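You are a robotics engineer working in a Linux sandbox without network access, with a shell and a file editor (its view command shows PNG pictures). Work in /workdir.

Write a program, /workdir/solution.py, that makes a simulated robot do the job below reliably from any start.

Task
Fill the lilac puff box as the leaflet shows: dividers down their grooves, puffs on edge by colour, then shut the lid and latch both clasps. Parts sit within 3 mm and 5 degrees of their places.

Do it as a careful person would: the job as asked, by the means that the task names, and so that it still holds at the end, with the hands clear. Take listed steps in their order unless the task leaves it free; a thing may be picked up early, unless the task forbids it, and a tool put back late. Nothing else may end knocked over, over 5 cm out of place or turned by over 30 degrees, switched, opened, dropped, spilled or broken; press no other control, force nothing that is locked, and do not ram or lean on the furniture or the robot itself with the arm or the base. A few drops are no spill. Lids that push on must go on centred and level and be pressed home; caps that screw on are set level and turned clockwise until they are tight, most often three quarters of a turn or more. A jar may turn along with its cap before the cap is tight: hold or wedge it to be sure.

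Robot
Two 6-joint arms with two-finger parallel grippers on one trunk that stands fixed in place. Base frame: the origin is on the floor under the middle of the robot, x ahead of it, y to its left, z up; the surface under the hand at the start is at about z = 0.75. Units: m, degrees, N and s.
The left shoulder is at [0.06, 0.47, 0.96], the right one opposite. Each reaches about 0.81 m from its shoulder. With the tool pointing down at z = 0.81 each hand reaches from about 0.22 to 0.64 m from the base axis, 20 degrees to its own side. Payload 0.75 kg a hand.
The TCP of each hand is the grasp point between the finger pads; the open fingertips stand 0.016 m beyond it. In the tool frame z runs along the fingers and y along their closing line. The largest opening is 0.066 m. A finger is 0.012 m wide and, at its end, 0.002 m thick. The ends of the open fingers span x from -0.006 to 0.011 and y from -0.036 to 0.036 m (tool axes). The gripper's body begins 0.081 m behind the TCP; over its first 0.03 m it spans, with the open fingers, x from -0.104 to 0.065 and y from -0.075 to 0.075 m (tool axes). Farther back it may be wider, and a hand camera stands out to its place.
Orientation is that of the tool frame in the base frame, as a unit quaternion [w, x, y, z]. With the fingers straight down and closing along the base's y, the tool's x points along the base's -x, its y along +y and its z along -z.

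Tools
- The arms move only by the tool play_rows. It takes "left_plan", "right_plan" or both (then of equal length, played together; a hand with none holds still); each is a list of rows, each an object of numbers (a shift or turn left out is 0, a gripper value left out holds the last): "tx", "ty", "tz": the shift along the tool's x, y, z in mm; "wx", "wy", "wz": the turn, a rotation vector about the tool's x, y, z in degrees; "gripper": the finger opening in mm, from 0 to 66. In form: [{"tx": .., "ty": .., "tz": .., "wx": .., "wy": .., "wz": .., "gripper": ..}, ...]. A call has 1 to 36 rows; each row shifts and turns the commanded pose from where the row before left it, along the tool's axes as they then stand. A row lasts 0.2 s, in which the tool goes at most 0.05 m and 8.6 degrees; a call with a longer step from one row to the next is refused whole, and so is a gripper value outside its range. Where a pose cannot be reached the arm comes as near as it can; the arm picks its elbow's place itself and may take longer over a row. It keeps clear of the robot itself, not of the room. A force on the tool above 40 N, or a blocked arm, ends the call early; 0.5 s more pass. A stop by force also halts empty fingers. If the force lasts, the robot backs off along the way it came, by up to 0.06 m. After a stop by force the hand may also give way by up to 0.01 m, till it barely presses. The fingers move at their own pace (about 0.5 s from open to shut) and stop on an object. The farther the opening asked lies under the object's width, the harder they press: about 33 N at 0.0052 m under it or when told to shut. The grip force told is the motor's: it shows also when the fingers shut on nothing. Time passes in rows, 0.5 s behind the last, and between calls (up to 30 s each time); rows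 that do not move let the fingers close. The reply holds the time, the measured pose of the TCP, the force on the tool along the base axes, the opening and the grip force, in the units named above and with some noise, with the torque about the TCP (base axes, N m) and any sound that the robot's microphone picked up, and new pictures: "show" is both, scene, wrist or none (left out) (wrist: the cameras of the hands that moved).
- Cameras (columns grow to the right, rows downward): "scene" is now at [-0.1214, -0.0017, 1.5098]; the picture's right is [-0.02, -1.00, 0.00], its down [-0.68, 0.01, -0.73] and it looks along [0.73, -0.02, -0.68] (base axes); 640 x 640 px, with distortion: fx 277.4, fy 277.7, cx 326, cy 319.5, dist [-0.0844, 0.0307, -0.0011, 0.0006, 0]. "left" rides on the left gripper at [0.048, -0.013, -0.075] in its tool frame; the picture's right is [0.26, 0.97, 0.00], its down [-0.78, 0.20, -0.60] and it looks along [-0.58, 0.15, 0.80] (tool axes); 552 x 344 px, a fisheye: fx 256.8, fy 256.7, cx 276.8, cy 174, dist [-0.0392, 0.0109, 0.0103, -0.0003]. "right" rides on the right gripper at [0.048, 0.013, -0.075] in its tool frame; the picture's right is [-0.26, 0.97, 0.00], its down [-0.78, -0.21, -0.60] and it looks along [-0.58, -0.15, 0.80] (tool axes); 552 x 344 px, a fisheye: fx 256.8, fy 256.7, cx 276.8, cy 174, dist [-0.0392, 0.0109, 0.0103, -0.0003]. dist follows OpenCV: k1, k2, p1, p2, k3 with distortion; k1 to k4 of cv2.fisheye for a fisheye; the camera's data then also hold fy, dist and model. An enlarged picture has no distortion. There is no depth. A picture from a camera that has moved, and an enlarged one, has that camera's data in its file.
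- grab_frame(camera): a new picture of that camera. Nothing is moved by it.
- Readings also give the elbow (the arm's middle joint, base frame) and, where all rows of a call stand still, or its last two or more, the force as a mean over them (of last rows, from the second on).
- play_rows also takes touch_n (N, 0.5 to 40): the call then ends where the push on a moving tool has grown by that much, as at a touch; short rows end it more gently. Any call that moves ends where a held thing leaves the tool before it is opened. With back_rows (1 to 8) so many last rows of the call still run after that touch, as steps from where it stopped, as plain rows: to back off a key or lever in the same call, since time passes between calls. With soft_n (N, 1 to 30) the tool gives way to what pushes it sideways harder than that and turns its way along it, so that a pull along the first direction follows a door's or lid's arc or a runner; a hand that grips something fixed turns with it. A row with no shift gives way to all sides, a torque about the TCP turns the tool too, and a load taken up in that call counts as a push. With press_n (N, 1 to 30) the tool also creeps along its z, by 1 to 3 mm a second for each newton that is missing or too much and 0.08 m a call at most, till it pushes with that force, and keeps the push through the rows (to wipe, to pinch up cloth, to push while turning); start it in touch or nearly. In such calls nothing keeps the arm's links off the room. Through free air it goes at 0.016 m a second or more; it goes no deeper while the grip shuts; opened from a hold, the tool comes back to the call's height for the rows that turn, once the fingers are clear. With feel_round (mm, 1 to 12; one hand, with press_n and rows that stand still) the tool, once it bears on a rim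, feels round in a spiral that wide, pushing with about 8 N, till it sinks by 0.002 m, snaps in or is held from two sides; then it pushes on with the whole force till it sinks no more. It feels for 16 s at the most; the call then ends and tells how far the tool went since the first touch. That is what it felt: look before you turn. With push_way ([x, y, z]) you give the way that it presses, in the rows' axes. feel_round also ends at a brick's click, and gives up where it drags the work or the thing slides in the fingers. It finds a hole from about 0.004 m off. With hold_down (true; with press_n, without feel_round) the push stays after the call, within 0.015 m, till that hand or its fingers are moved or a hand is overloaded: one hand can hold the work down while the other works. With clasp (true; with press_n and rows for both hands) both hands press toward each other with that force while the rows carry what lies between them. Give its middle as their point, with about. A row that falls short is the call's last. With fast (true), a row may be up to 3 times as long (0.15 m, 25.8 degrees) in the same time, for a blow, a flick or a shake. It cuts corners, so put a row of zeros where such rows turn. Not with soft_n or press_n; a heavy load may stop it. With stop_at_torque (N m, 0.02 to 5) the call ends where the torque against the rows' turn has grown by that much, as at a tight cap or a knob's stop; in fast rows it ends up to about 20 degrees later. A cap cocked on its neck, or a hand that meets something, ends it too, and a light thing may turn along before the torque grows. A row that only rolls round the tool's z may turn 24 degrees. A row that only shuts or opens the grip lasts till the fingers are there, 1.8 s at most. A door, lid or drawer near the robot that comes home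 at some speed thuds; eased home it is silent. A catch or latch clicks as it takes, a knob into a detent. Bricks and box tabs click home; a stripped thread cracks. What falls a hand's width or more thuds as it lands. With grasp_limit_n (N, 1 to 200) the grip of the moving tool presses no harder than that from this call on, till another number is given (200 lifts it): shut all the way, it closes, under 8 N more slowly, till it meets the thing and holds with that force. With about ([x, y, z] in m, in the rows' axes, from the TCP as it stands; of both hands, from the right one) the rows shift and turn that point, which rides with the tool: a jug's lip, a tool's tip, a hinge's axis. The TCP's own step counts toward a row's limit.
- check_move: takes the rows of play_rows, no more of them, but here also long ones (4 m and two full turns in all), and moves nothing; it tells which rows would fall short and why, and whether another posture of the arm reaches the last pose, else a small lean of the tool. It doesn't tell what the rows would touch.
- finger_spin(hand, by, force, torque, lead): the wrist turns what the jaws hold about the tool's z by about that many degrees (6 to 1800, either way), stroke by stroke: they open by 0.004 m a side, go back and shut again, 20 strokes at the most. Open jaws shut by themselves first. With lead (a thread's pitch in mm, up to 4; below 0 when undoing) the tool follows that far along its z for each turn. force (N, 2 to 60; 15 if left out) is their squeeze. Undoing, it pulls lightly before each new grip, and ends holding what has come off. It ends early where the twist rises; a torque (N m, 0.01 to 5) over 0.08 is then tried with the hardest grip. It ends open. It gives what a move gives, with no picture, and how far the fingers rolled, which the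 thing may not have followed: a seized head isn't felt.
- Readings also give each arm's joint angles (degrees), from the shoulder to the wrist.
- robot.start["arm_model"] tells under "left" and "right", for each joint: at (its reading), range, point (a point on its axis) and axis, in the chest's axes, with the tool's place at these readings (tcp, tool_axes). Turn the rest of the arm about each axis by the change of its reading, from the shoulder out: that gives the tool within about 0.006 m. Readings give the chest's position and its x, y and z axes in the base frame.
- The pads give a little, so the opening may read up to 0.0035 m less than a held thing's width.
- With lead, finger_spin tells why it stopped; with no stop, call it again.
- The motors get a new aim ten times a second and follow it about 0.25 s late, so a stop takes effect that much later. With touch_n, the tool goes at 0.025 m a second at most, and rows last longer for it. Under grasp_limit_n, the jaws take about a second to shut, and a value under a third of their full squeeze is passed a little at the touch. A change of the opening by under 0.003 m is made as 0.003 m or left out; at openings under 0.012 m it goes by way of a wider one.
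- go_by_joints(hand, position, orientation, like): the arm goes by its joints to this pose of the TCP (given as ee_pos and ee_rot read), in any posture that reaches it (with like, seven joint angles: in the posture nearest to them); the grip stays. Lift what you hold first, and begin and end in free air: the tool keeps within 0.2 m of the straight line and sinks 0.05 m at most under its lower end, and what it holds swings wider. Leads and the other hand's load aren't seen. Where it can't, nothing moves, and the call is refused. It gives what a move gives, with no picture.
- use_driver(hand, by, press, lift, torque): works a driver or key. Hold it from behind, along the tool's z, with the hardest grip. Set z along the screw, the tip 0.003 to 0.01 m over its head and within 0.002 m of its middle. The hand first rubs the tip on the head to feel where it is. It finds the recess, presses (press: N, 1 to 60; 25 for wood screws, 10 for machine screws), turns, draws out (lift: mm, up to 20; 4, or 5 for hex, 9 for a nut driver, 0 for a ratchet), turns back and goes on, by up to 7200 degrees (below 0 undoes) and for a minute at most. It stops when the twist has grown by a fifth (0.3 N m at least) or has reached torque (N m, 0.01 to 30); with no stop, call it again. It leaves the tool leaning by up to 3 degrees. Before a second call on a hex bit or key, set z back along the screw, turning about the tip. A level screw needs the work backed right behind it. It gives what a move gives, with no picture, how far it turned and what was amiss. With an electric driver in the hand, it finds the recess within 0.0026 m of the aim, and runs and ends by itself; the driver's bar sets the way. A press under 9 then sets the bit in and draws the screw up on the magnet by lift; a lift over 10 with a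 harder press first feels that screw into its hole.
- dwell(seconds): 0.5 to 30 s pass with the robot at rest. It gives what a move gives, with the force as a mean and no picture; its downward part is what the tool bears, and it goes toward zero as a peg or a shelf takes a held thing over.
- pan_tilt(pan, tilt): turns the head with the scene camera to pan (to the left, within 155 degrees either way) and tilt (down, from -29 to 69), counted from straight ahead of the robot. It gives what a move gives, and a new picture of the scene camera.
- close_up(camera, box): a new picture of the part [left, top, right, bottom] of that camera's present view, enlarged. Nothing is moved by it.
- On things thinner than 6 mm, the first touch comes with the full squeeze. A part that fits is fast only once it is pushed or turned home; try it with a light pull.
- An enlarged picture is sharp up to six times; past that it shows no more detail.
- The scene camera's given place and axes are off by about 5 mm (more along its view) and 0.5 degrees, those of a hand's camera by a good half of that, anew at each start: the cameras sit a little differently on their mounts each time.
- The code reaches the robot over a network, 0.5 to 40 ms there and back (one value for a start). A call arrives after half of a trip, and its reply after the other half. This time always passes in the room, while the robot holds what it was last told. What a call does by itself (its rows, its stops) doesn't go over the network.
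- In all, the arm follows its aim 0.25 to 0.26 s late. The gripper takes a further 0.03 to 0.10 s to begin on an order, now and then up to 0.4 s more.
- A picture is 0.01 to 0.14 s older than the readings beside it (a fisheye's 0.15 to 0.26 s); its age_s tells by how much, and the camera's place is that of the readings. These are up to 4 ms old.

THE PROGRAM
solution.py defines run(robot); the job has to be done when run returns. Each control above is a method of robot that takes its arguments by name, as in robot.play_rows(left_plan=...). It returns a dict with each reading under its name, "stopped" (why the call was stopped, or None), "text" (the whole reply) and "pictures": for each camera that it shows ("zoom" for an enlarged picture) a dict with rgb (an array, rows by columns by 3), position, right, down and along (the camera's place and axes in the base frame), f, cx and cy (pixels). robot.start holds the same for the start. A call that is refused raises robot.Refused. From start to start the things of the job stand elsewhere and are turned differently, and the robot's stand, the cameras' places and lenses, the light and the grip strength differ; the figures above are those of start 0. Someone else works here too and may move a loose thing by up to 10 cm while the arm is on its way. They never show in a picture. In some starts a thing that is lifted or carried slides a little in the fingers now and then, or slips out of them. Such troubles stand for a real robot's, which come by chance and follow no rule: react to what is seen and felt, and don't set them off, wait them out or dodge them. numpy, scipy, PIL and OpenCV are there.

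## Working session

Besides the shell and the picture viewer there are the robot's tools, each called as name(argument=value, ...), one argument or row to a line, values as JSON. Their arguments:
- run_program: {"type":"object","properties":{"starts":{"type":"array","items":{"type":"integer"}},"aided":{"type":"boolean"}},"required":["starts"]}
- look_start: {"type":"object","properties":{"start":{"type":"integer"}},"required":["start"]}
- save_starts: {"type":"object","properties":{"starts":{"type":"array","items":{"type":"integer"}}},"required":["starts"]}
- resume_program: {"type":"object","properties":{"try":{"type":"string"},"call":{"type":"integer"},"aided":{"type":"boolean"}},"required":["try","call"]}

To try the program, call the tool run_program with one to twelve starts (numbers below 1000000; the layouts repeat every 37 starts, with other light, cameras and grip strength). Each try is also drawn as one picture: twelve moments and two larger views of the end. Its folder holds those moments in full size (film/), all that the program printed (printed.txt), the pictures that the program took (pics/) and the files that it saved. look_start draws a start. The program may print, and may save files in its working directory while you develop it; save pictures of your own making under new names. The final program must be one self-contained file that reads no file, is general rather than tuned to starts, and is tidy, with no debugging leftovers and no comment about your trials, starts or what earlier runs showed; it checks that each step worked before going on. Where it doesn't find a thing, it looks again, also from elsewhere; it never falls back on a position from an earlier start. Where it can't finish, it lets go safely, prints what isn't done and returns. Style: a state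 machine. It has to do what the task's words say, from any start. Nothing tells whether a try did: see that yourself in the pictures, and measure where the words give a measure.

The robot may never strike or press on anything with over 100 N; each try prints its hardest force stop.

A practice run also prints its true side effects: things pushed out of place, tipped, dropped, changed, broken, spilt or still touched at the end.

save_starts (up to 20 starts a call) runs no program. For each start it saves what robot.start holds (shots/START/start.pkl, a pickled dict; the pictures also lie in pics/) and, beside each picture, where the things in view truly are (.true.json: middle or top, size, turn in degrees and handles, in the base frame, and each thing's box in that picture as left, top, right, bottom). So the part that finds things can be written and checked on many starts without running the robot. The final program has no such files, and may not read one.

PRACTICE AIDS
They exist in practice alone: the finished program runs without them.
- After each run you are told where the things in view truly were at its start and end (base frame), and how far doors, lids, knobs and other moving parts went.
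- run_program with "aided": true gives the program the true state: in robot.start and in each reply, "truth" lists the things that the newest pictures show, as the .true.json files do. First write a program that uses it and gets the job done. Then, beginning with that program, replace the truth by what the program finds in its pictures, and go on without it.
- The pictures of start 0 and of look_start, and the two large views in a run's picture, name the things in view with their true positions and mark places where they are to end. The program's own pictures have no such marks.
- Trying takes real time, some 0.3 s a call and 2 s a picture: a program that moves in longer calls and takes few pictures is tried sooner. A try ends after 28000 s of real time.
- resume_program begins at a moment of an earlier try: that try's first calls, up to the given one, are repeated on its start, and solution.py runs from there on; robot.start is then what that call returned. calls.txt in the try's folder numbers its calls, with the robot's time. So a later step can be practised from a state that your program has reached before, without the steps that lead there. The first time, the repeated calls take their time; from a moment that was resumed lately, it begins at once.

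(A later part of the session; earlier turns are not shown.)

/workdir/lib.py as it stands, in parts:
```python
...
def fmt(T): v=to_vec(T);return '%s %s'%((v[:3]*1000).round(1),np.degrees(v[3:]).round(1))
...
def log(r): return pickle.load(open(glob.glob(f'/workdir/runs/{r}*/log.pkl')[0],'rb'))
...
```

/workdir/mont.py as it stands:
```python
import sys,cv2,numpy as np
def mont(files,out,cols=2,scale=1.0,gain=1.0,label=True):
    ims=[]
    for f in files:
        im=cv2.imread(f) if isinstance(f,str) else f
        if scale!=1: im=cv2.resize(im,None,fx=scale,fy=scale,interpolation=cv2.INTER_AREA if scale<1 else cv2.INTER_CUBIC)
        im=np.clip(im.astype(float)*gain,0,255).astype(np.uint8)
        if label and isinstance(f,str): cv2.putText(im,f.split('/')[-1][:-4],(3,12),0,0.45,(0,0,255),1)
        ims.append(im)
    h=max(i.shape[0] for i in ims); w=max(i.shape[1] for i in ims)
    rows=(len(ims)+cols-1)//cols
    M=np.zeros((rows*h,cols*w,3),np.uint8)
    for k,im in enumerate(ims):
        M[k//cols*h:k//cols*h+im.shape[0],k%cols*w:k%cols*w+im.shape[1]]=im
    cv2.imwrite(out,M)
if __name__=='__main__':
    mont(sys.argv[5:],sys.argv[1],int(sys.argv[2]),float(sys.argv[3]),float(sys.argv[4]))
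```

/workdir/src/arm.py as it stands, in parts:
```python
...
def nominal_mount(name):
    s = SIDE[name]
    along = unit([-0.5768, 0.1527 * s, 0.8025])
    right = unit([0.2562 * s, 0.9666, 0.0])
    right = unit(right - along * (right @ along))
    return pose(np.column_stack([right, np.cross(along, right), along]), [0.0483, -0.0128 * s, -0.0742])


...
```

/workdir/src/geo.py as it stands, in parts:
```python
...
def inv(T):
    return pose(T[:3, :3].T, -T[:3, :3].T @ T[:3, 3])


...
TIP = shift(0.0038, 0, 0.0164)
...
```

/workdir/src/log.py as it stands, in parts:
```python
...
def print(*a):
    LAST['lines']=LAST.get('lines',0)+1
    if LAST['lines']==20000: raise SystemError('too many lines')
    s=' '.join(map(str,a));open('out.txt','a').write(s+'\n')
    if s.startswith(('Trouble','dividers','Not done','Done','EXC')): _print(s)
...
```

```bash
cd /workdir && for s in 9 18 27; do echo == $s; head -c 9000 runs/027_start$s/out.txt | cut -c1-170 | grep -v survey | head -58; done
```

```text
== 9
STATE begin call 0 t 0 goal None
STATE fetch_divider call 4 t 9 goal None
  0 l rack ok {'wide': True} s 1.00 n 169 moved [-0.  0. -0.] [ 0. -0. -0.] tip [ 11.1  -5.2 219.4] [  1.  -10.9  -3.5]
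  1 l rack ok  s 0.88 n 116 moved [-0. -0. -0.] [0. 0. 0.] tip [  0.2 -74.6 124.1] [  0.2 -15.3  -0.1]
  2 l rack ok  s 0.80 n 66 moved [-0. -0. -0.] [ 0. -0. -0.] tip [  1.1 -74.6  76.5] [  0.2 -15.2  -0.1]
STATE seat_divider call 14 t 25 goal 1
  3 l box ok {'wide': True} s 0.95 n 169 moved [0. 0. 0.] [ 0. -0.  0.] tip [-30.6  61.8 218.5] [-0.1 -9.6 -1.1]
  4 l box ok  s 0.87 n 154 moved [ 0. -0. -0.] [ 0.  0. -0.] tip [  4.4  43.2 120.3] [ -0.1 -20.1   0.5]
  4    held ok s 1.00 n 91 by [ 1.6  0.1 -1.2] [-0.1 -0.2 -0.3] at [  5.4  43.5 110.2] [ 0.1 -5.1  0. ]
  5 l box ok  s 0.85 n 96 moved [-0. -0. -0.] [ 0. -0. -0.] tip [  2.   44.3 103.7] [ -0.  -20.3   0.4]
  5    held ok s 0.95 n 87 by [ 0.4  0.2 -1.6] [-0.2  0.3 -0. ] at [ 3.6 44.8 92. ] [-0.1 -5.  -0. ]
  6 l box ok  s 0.87 n 75 moved [ 0. -0.  0.] [-0. -0. -0.] tip [-1.5 43.9 86. ] [  0.2 -18.1   0.5]
  6    held ok s 0.91 n 85 by [-0.3  0.2 -0.7] [-0.3  0.5  0.5] at [-0.6 44.7 73.6] [-0.2 -2.3  0.6]
    ends [-44.51  44.18  44.82  45.41  45.05  48.38]
  7 l box ok  s 0.71 n 24 moved [ 0. -0. -0.] [0. 0. 0.] tip [ 1.3 43.2 49.6] [  0.3 -16.3   0. ]
  7    held NO s 0.55 n 47 by [0. 0. 0.] [0. 0. 0.] at [ 1.8 44.  37.1] [-0.1 -0.4  0.1]
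    ends [-42.98  43.84   9.79  47.01  44.    10.5 ]
STATE check_divider call 30 t 47 goal 1
  8 l box ok  s 0.80 n 96 moved [-0.  0.  0.] [-0. -0. -0.] tip [ 0.4 45.2 86.4] [  0.2 -15.5   0.1]
  9 l box ok  s 0.87 n 78 moved [ 0. -0.  0.] [-0. -0.  0.] tip [-1.  94.7 87.7] [ -0.  -15.9  -0.2]
    seated 1 [-0.01 -3.07]
STATE fetch_divider call 34 t 51 goal 1
  10 r box ok {'wide': True} s 0.98 n 182 moved [ 0. -0.  0.] [-0. -0.  0.] tip [-27.5 -20.8 217.1] [ 2.6 -7.6 -0.5]
  11 r box ok  s 0.89 n 176 moved [-0. -0. -0.] [-0.  0. -0.] tip [  1.3  40.8 120.8] [  0.2 -20.2  -0.2]
  12 r box ok  s 0.71 n 69 moved [ 0. -0.  0.] [-0. -0. -0.] tip [ 1.2 41.6 71.4] [ -0.3 -20.   -0.4]
STATE seat_divider call 49 t 75 goal 4
  13 r box ok  s 0.86 n 127 moved [ 0.  0. -0.] [-0. -0. -0.] tip [  2.3 -92.1 118.7] [  0.  -24.9  -0.4]
  13    held ok s 0.86 n 80 by [ 1.5 -0.2 -2.9] [ 0.4 -0.6  0.4] at [  4.6 -92.3 107. ] [ 0.3 -5.5  0.1]
  14 r box ok  s 0.88 n 103 moved [-0.  0. -0.] [ 0. -0.  0.] tip [ -0.4 -87.8 106.7] [ -0.3 -24.6  -0.6]
  14    held ok s 0.89 n 85 by [ 0.6 -0.5 -2. ] [ 0.4  0.  -0. ] at [  2.6 -88.5  93. ] [ 0.5 -5.2 -0.2]
  15 r box ok  s 0.87 n 96 moved [ 0. -0. -0.] [-0.  0. -0.] tip [ -4.  -86.   94.9] [ -0.6 -22.8  -0.3]
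  15    held ok s 0.82 n 79 by [ 0.1 -0.3 -1.3] [0.  2.8 0. ] at [ -1.3 -87.1  79.7] [ 0.2 -0.6  0.1]
    ends [-46.01 -87.1   52.28  43.99 -86.94  53.18]
STATE seat_divider call 58 t 88 goal 4
  16 r box ok  s 0.90 n 140 moved [-0.  0.  0.] [ 0. -0.  0.] tip [ -2.5 -85.9 127.4] [ -0.4 -26.9  -0.5]
  16    held ok s 0.96 n 92 by [ 0.4 -0.2 -0.9] [ 0.2  0.1 -0.1] at [  1.8 -87.2 111.6] [ 0.6 -4.5 -0.1]
  17 r box ok  s 0.81 n 108 moved [ 0.  0. -0.] [ 0.  0. -0.] tip [ -3.5 -88.  108.4] [ -1.  -27.2  -0.4]
  17    held ok s 0.94 n 93 by [ 0.5 -0.3 -1.5] [ 0.2  0.4 -0. ] at [  1.5 -89.8  91.2] [ 0.2 -4.4 -0.1]
  18 r box ok  s 0.73 n 97 moved [-0.  0.  0.] [ 0. -0. -0.] tip [ -6.8 -85.4  96.1] [ -1.1 -25.8  -0.2]
  18    held ok s 0.91 n 88 by [-0.2 -0.3 -0.4] [-0.2  1.7  0.2] at [ -2.4 -87.5  78.4] [-0.2 -1.3  0.2]
    ends [-46.81 -87.76  50.39  43.16 -87.43  52.41]
  19 r box ok  s 0.69 n 63 moved [-0.  0. -0.] [ 0.  0. -0.] tip [  7.  -86.5  75.8] [ -0.1 -26.4  -0.8]
  19    held ok s 0.73 n 78 by [-6.8  0.6  1.5] [-2.  19.7 -0.3] at [  4.7 -87.7  59.4] [-1.1 17.8 -0.3]
    ends [-46.39 -87.8   47.43  39.28 -88.58  19.88]
STATE seat_divider call 70 t 105 goal 4
  20 r box ok  s 0.62 n 96 moved [ 0. -0.  0.] [ 0. -0. -0.] tip [ -1.1 -89.5 122.5] [  0.3 -49.   -1.4]
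  20    held ok s 0.83 n 87 by [-0.8  0.3 -0.2] [ 0.3 -0.5  0.6] at [  2.4 -90.4 106.1] [-0.2 -5.3 -0.3]
  21 r box ok  s 0.55 n 68 moved [-0.  0. -0.] [-0.  0. -0.] tip [ -2.5 -87.1 107.8] [  1.  -48.7  -1.4]
  21    held ok s 0.79 n 85 by [ 0.3 -0.  -0.6] [-0.1 -0.4  0.1] at [  1.2 -87.8  90.9] [ 0.3 -5.4  0.1]
  22 r box ok  s 0.49 n 70 moved [ 0. -0.  0.] [-0.  0.  0.] tip [ -6.4 -84.   92.9] [  1.  -46.   -0.8]
  22    held ok s 0.85 n 91 by [ 0.  -0.1  0.4] [0.1 0.3 0.1] at [ -3.5 -84.8  76.1] [ 0.1 -2.4  0.7]
    ends [-47.32 -85.32  47.29  42.6  -84.17  51.04]
STATE seat_divider call 80 t 119 goal 4
  23 r box ok  s 0.70 n 111 moved [-0.  0.  0.] [-0.  0.  0.] tip [ -2.5 -85.6 128.2] [  0.3 -48.2  -1.1]
  23    held ok s 0.84 n 90 by [-0.3  0.1 -0.2] [-0.2 -0.2 -0.1] at [  0.8 -86.4 111.3] [-0.5 -4.7  0. ]
  24 r box ok  s 0.60 n 74 moved [ 0. -0.  0.] [ 0. -0.  0.] tip [ -1.1 -86.9 111.8] [  0.9 -48.7  -1.5]
  24    held ok s 0.82 n 88 by [ 0.2 -0.   0. ] [0.1 0.1 0.1] at [  2.6 -87.6  95. ] [ 0.3 -5.1 -0.1]
  25 r box ok  s 0.51 n 72 moved [ 0.  0. -0.] [ 0.  0. -0.] tip [ -7.  -85.8  93.4] [  0.8 -46.9  -1.1]
== 18
STATE begin call 0 t 0 goal None
STATE fetch_divider call 4 t 10 goal None
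  0 l rack ok {'wide': True} s 1.00 n 174 moved [-0. -0.  0.] [-0.  0.  0.] tip [ -5.2   8.8 220.7] [  2.1 -11.9  -3.6]
  1 l rack ok  s 0.86 n 117 moved [-0. -0. -0.] [-0.  0. -0.] tip [  1.3 -77.  124.9] [  0.2 -10.2  -0.1]
  2 l rack ok  s 0.75 n 68 moved [-0. -0.  0.] [-0. -0. -0.] tip [  2.6 -75.9  77.1] [-0.2 -9.8 -0.2]
STATE seat_divider call 18 t 30 goal 3
  3 l box ok {'wide': True} s 0.93 n 165 moved [-0.  0. -0.] [0. 0. 0.] tip [-17.    1.3 218.5] [-0.1 -9.6 -1.1]
  4 l box ok  s 0.86 n 147 moved [-0. -0. -0.] [ 0. -0.  0.] tip [  4.4 -44.1 120.4] [  0.2 -15.6   0.3]
  4    held ok s 0.97 n 97 by [ 1.4  0.7 -0.9] [-0.1 -0.2 -0.2] at [  5.5 -43.8 110.5] [ 0.1 -5.4  0.1]
  5 l box ok  s 0.79 n 83 moved [ 0. -0. -0.] [-0.  0.  0.] tip [  3.1 -46.3 102.8] [ -0.1 -15.5   0.4]
  5    held ok s 0.96 n 97 by [ 0.2  0.2 -1.6] [-0.1  0.2  0. ] at [  4.5 -45.9  91.3] [-0.3 -5.   0.1]
  6 l box ok  s 0.86 n 55 moved [-0. -0.  0.] [-0. -0. -0.] tip [ -1.9 -44.4  83.9] [  0.1 -13.7   0.8]
  6    held ok s 0.90 n 90 by [ 0.   0.2 -1.3] [-0.2  0.4 -0. ] at [ -0.8 -43.8  71. ] [-0.3 -2.9  0.5]
    ends [-44.38 -44.3   41.8   45.51 -43.47  46.27]
  7 l box NO  s 0.89 n 16 moved [0.1 0.5 0. ] [0.  0.  0.3] tip [  1.2 -43.4  49. ] [  0.3 -10.8   0.1]
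  7    held ok s 0.66 n 67 by [-0.2 -0.1  0.5] [-0.   0.2  0.3] at [  1.6 -42.8  36.5] [-0.1  0.2  0.2]
    ends [-43.55 -42.97   9.69  46.45 -42.7    9.33]
STATE check_divider call 32 t 49 goal 3
  8 l box ok  s 0.83 n 83 moved [-0.  0. -0.] [-0.  0.  0.] tip [  0.7 -45.2  84.7] [  0.2 -10.4  -0. ]
  9 l box ok  s 0.86 n 67 moved [ 0.  0. -0.] [0. 0. 0.] tip [ 0.9  5.4 84.8] [  0.  -10.2   0.1]
    seated 3 [ 0.49 -2.69]
STATE fetch_divider call 36 t 53 goal 3
  10 r box ok {'wide': True} s 0.93 n 169 moved [ 0.  0. -0.] [ 0.  0. -0.] tip [ -9.4  -7.3 220.5] [ -1.3 -10.3   2.2]
  11 r box ok  s 0.83 n 120 moved [-0.  0.  0.] [-0. -0.  0.] tip [  0.1 -45.2 118.2] [  0.2 -10.2  -0.1]
  12 r box ok  s 0.80 n 74 moved [ 0. -0.  0.] [ 0. -0.  0.] tip [  1.3 -44.5  70.2] [  0.2 -10.    0.2]
STATE seat_divider call 51 t 78 goal 4
  13 r box ok  s 0.85 n 108 moved [-0. -0. -0.] [-0.  0. -0.] tip [  5.3 -88.  119.3] [ -0.7 -14.7  -0.5]
  13    held ok s 0.96 n 92 by [ 1.1 -3.4 -7.1] [0.3 0.5 0. ] at [  7.3 -88.9 102.2] [-0.  -4.5 -0.2]
  14 r box ok  s 0.87 n 90 moved [-0.  0.  0.] [0. 0. 0.] tip [ -0.1 -87.6 110.6] [ -0.6 -15.5  -0.8]
  14    held ok s 0.94 n 91 by [ 0.3 -0.2 -1.5] [ 0.1  0.2 -0.1] at [  2.6 -88.6  92. ] [ 0.3 -5.1 -0.5]
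  15 r box ok  s 0.89 n 71 moved [ 0. -0.  0.] [-0.  0. -0.] tip [ -6.3 -87.6  96.3] [ -0.6 -13.2   0.2]
  15    held ok s 0.95 n 92 by [ 0.1 -0.2 -0.7] [-0.3  0.2  0.3] at [ -4.2 -88.8  77. ] [-0.1 -2.6  0.8]
    ends [-47.94 -89.39  47.94  41.96 -88.18  52.06]
  16 r box ok  s 0.90 n 56 moved [0. 0. 0.] [-0. -0.  0.] tip [  7.6 -88.6  77.1] [  0.3 -11.8  -0.8]
  16    held ok s 0.81 n 79 by [-6.   0.5  6.7] [-0.6 20.9 -0.2] at [  3.1 -89.1  64.2] [ 0.4 19.7 -0.2]
    ends [-48.38 -88.77  54.01  36.33 -88.99  23.61]
STATE seat_divider call 63 t 96 goal 4
  17 r box ok  s 0.85 n 127 moved [ 0. -0. -0.] [-0.  0. -0.] tip [  2.  -88.2 121.2] [ -0.9 -36.3  -1.1]
  17    held ok s 0.94 n 87 by [ 0.5  0.  -1.6] [ 0.8 -0.   0. ] at [  3.8 -88.9 106.1] [-0.  -4.8 -0.7]
  18 r box ok  s 0.69 n 84 moved [-0.  0. -0.] [-0. -0.  0.] tip [  0.2 -88.1 106.5] [ -0.7 -36.3  -0.6]
  18    held ok s 0.89 n 87 by [ 0.3 -0.1 -0.5] [ 0.   0.3 -0. ] at [  2.4 -88.9  91. ] [ 0.  -4.6 -0.2]
  19 r box ok  s 0.65 n 82 moved [ 0. -0.  0.] [ 0. -0. -0.] tip [ -2.2 -85.9  96.7] [ -0.4 -35.1  -0.1]
  19    held ok s 0.89 n 85 by [ 0.1 -0.2 -0.7] [-0.   1.3  0.2] at [ -0.2 -86.8  80.5] [ 0.1 -2.1  0.5]
    ends [-44.22 -87.13  51.86  45.71 -86.32  55.15]
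STATE seat_divider call 75 t 111 goal 4
  20 r box ok  s 0.80 n 124 moved [ 0. -0. -0.] [-0.  0. -0.] tip [ -0.7 -87.3 126.8] [ -0.7 -37.5  -0.7]
  20    held ok s 0.93 n 88 by [ 0.2 -0.  -0.4] [ 0.2  0.2 -0.2] at [  2.2 -88.3 110.3] [ 0.3 -4.3 -0.4]
  21 r box ok  s 0.67 n 85 moved [0. 0. 0.] [ 0. -0.  0.] tip [ -0.9 -86.2 109.9] [ -0.6 -38.3  -0.6]
  21    held ok s 0.82 n 79 by [-0.1  0.1  0.2] [-0.1  0.1 -0. ] at [  2.1 -87.2  93.6] [ 0.2 -5.  -0.2]
  22 r box ok  s 0.58 n 77 moved [0. 0. 0.] [ 0. -0. -0.] tip [ -3.7 -85.   97.1] [ -0.7 -36.9   0.1]
  22    held ok s 0.87 n 80 by [-0.1 -0.1 -0.1] [-0.3  1.4  0.5] at [ -1.2 -86.2  80.7] [-0.4 -2.3  0.8]
    ends [-45.11 -87.    51.92  44.81 -85.72  55.49]
STATE seat_divider call 83 t 122 goal 4
  23 r box ok  s 0.76 n 118 moved [-0. -0.  0.] [-0.  0.  0.] tip [ -2.1 -86.9 127.3] [ -0.2 -39.4  -0.8]
  23    held ok s 0.94 n 89 by [-0.1  0.1 -0. ] [ 0.4  0.1 -0.5] at [  1.  -87.8 110.9] [ 0.7 -4.7 -0.4]
  24 r box ok  s 0.66 n 83 moved [ 0. -0. -0.] [ 0.  0. -0.] tip [ -2.4 -85.4 109.7] [ -0.8 -39.9  -0.4]
  24    held ok s 0.82 n 79 by [-0.3  0.2  0.7] [-0.2 -0.5  0.1] at [  0.5 -86.3  94. ] [-0.2 -5.7 -0.1]
  25 r box ok  s 0.62 n 77 moved [ 0. -0. -0.] [-0. -0. -0.] tip [ -1.9 -87.   95.5] [ -0.7 -37.7  -0.2]
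== 27
STATE begin call 0 t 0 goal None
STATE fetch_divider call 4 t 9 goal None
  0 l rack ok {'wide': True} s 1.00 n 173 moved [-0. -0.  0.] [0. 0. 0.] tip [  2.7   7.4 220.9] [  5.6 -10.7  -6. ]
  1 l rack ok  s 0.87 n 109 moved [-0. -0. -0.] [-0.  0.  0.] tip [  1.6 -73.9 123. ] [  0.2 -20.5   0. ]
  2 l rack ok  s 0.77 n 67 moved [0. 0. 0.] [0. 0. 0.] tip [  1.1 -74.9  76.4] [  0.1 -19.9   0.2]
STATE seat_divider call 13 t 24 goal 2
  3 l box ok {'wide': True} s 0.90 n 160 moved [ 0. -0.  0.] [ 0.  0. -0.] tip [-32.8  27.1 215.7] [ 0.  -9.6 -1.7]
  4 l box ok  s 0.82 n 142 moved [ 0.  0. -0.] [0. 0. 0.] tip [  0.2  -1.7 120.7] [ -0.7 -24.6   0.6]
  4    held ok s 0.99 n 95 by [ 1.5 -0.5 -1.2] [-0.7 -0.4 -0.3] at [  2.9  -1.4 110.5] [-0.7 -5.   0.2]
  5 l box ok  s 0.84 n 109 moved [ 0. -0. -0.] [-0.  0. -0.] tip [  0.2  -0.6 104.3] [ -0.4 -25.    0.3]
  5    held ok s 0.94 n 93 by [-0.1  0.   0.3] [ 0.  -0.1  0.1] at [ 2.8 -0.2 94.3] [-0.3 -5.6 -0. ]
  6 l box ok  s 0.68 n 71 moved [ 0. -0.  0.] [ 0. -0. -0.] tip [-2.4 -0.4 85.2] [ -0.5 -22.4   0.4]
  6    held ok s 0.92 n 92 by [-0.2  0.2 -1.5] [-0.2  1.2  0.1] at [-0.3  0.1 73.6] [-0.6 -1.7  0.2]
    ends [-44.46  -0.31  45.27  45.5   -0.04  47.97]
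  7 l box ok  s 0.65 n 31 moved [0. 0. 0.] [ 0.  0. -0.] tip [-0.1 -0.8 49.8] [ -0.2 -20.7  -0.2]
  7    held ok s 0.67 n 67 by [ 0.5 -0.1  0.7] [ 0. -1. -0.] at [ 2.2 -0.3 38.9] [-0.2 -1.  -0.3]
    ends [-42.36  -0.12  11.11  47.63  -0.63  12.68]
STATE check_divider call 27 t 42 goal 2
  8 l box ok  s 0.72 n 76 moved [ 0.  0. -0.] [-0.  0.  0.] tip [ 0.5  0.5 85. ] [ -0.2 -20.8   0.1]
  9 l box ok  s 0.91 n 93 moved [-0. -0. -0.] [-0.  0.  0.] tip [ 2.8 50.7 87.7] [ -0.2 -20.6   0.2]
    seated 2 [ 0.61 -2.9 ]
STATE fetch_divider call 31 t 46 goal 2
  10 r box ok {'wide': True} s 0.96 n 122 moved [0. 0. 0.] [0. 0. 0.] tip [-87.6 -52.6 218. ] [-2.1 -7.6 -1. ]
  11 r box ok  s 0.73 n 138 moved [ 0. -0.  0.] [0. 0. 0.] tip [  1.    4.5 120.7] [  1.1 -40.1  -0.1]
  12 r box ok  s 0.53 n 93 moved [-0.  0. -0.] [ 0.  0. -0.] tip [ 0.  -0.7 73.6] [  0.2 -40.1   0. ]
STATE seat_divider call 45 t 69 goal 4
  13 r box ok  s 0.72 n 99 moved [-0.  0.  0.] [ 0. -0.  0.] tip [  5.4 -92.2 116.3] [  0.2 -44.9  -0.3]
  13    held ok s 0.76 n 65 by [-1.6 -1.2  1.4] [ 0.1 -0.2  0.3] at [  4.8 -91.9 109.7] [ 0.6 -4.9  0.1]
  14 r box ok  s 0.62 n 71 moved [ 0. -0.  0.] [-0. -0. -0.] tip [  2.6 -87.3 103.9] [  0.1 -45.4  -0.2]
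  14    held ok s 0.78 n 68 by [ 1.4 -0.5 -2.3] [ 0.1  1.7 -0. ] at [  3.6 -87.5  95.1] [ 0.6 -3.7  0.2]
  15 r box ok  s 0.53 n 64 moved [ 0.  0. -0.] [ 0.  0. -0.] tip [ -0.1 -87.4  83.4] [ -0.6 -44.4   0.9]
  15    held ok s 0.68 n 60 by [ 0.1 -0.1 -1. ] [-0.1 -0.7 -0.2] at [  0.9 -87.9  73.7] [-0.6 -3.5  0.7]
    ends [-42.33 -88.75  43.97  47.5  -87.57  49.47]
  16 r box ok  s 0.48 n 34 moved [-0.  0.  0.] [ 0. -0. -0.] tip [  1.8 -87.8  48.1] [ -0.9 -41.1  -0.2]
  16    held ok s 0.64 n 56 by [0.5 0.  0.2] [ 0.  -0.4  0.4] at [  2.8 -88.3  38.6] [-0.4 -0.6 -0. ]
    ends [-41.94 -88.43  11.12  48.06 -88.46  12.01]
STATE check_divider call 58 t 87 goal 4
  17 r box ok  s 0.56 n 70 moved [ 0. -0.  0.] [ 0.  0. -0.] tip [  2.2 -89.5  81.5] [ -1.2 -40.8  -0.8]
  18 r box ok  s 0.50 n 46 moved [0. 0. 0.] [-0. -0. -0.] tip [   2.4 -139.3   83.4] [ -1.3 -41.   -0.8]
    seated 4 [ 1.76 -6.23]
STATE fetch_divider call 62 t 91 goal 4
  19 l rack ok  s 0.92 n 132 moved [-0.  0.  0.] [-0.  0.  0.] tip [ -0.9 -41.8 123.2] [ -0.3 -15.3  -0.2]
  20 l rack ok  s 0.91 n 79 moved [-0.  0.  0.] [0. 0. 0.] tip [  0.8 -39.1  77.2] [ -0.4 -15.1  -0.2]
STATE seat_divider call 72 t 107 goal 2
  21 l box NO  s 0.12 n 22 moved [0.2 4.5 0.2] [ 0.4 -0.3 -0.2] tip [ -3.6  -1.  121.7] [  0.2 -19.7  -0.8]
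  22 l box ok {'wide': True} s 0.89 n 162 moved [ 0. -0.  0.] [-0. -0. -0.] tip [-44.7  32.8 225.6] [-0.9 -9.9  0.3]
  23 l box ok  s 0.83 n 143 moved [0. 0. 0.] [ 0. -0.  0.] tip [  1.2   0.4 119.7] [  0.5 -19.4   0.3]
  23    held ok s 0.99 n 98 by [ 1.3 -0.  -0.5] [ 0.2 -0.5 -0.2] at [  4.2   1.  109.7] [ 0.4 -5.1  0.2]
  24 l box ok  s 0.85 n 102 moved [ 0. -0.  0.] [-0. -0. -0.] tip [ -0.5   0.4 100.2] [  0.3 -19.6  -0. ]
  24    held ok s 0.96 n 94 by [ 0.1  0.1 -0.2] [0.1 0.  0. ] at [ 2.6  1.  90. ] [ 0.3 -5.3 -0.2]
  25 l box ok  s 0.80 n 72 moved [-0. -0.  0.] [0. 0. 0.] tip [-3.   0.2 84.1] [ -0.1 -17.4   0.7]
  25    held ok s 0.92 n 92 by [-0.2  0.1 -1.2] [-0.3  0.8  0.1] at [-0.4  0.8 72.5] [-0.5 -2.3  0.6]
    ends [-44.3    0.12  43.76  45.63   1.07  47.33]
  26 l box ok  s 0.89 n 24 moved [-0.  0.  0.] [ 0. -0. -0.] tip [-0.3 -0.1 44.8] [  0.1 -14.7  -0.2]
  26    held ok s 0.65 n 64 by [ 0.2 -0.1  0.9] [ 0.2 -0.7  0.1] at [ 2.   0.5 34. ] [ 0.  -0.3 -0.1]
    ends [-42.86   0.64   6.73  47.14   0.44   7.21]
STATE check_divider call 87 t 128 goal 2
  27 l box ok  s 0.69 n 60 moved [-0.  0.  0.] [ 0.  0. -0.] tip [-1.8 -1.2 84.1] [  0.  -14.6   0.2]
```

```bash
cd /workdir && cat > t27.py <<'E'
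from lib import *
for r in ('027_start18','027_start9','027_start27'):
    L=log(r)
    for i,e in enumerate(L[:26]):
        if e['part']=='divider' and L[i-1]['part'] is None: print(r,i,e['arm'],'held0 in tip frame',fmt(inv(TIP)@e['held0']),'w %.1f'%(e['width']*1000),'mount',fmt(inv(nominal_mount(e['arm']))@e['mount']))
E
python t27.py; python mont.py v/a.png 2 1.0 1 runs/027_start18/d004.jpg runs/027_start18/d013.jpg runs/027_start18/d014.jpg runs/027_start18/d015.jpg
```

```text
027_start18 3 left held0 in tip frame [ 2.8 -0.5  8.7] [   0.2 -169.6    0.1] w 1.3 mount [ 4.  -1.3  4.5] [0.  0.2 0. ]
027_start18 13 right held0 in tip frame [2.2 2.7 9.8] [  -0.4 -170.3    0.6] w 1.3 mount [-1.7  0.8 -5.4] [-0.1 -0.1 -0.2]
027_start9 3 left held0 in tip frame [3.8 0.2 8.3] [   0.2 -164.8    0.3] w 1.3 mount [-0.3 -0.4 -1.8] [ 0.1  0.  -0.2]
027_start9 13 right held0 in tip frame [3.3 0.  8.4] [  -0.1 -160.1   -0.1] w 1.3 mount [ 2.4 -4.7 -1.2] [ 0.2 -0.   0. ]
027_start27 3 left held0 in tip frame [2.8 0.9 8.8] [   0.2 -160.     1. ] w 1.5 mount [ 3.8 -0.9 -0.5] [-0.   0.1  0. ]
027_start27 13 right held0 in tip frame [4.8 1.4 6.3] [   0.1 -139.8    0.2] w 1.5 mount [-1.6 -1.6 -1.8] [ 0.  -0.2 -0.2]
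027_start27 21 left held0 in tip frame [1.6 0.5 9.6] [  -0.1 -165.2   -0.3] w 1.5 mount [ 3.8 -0.9 -0.5] [-0.   0.1  0. ]
```

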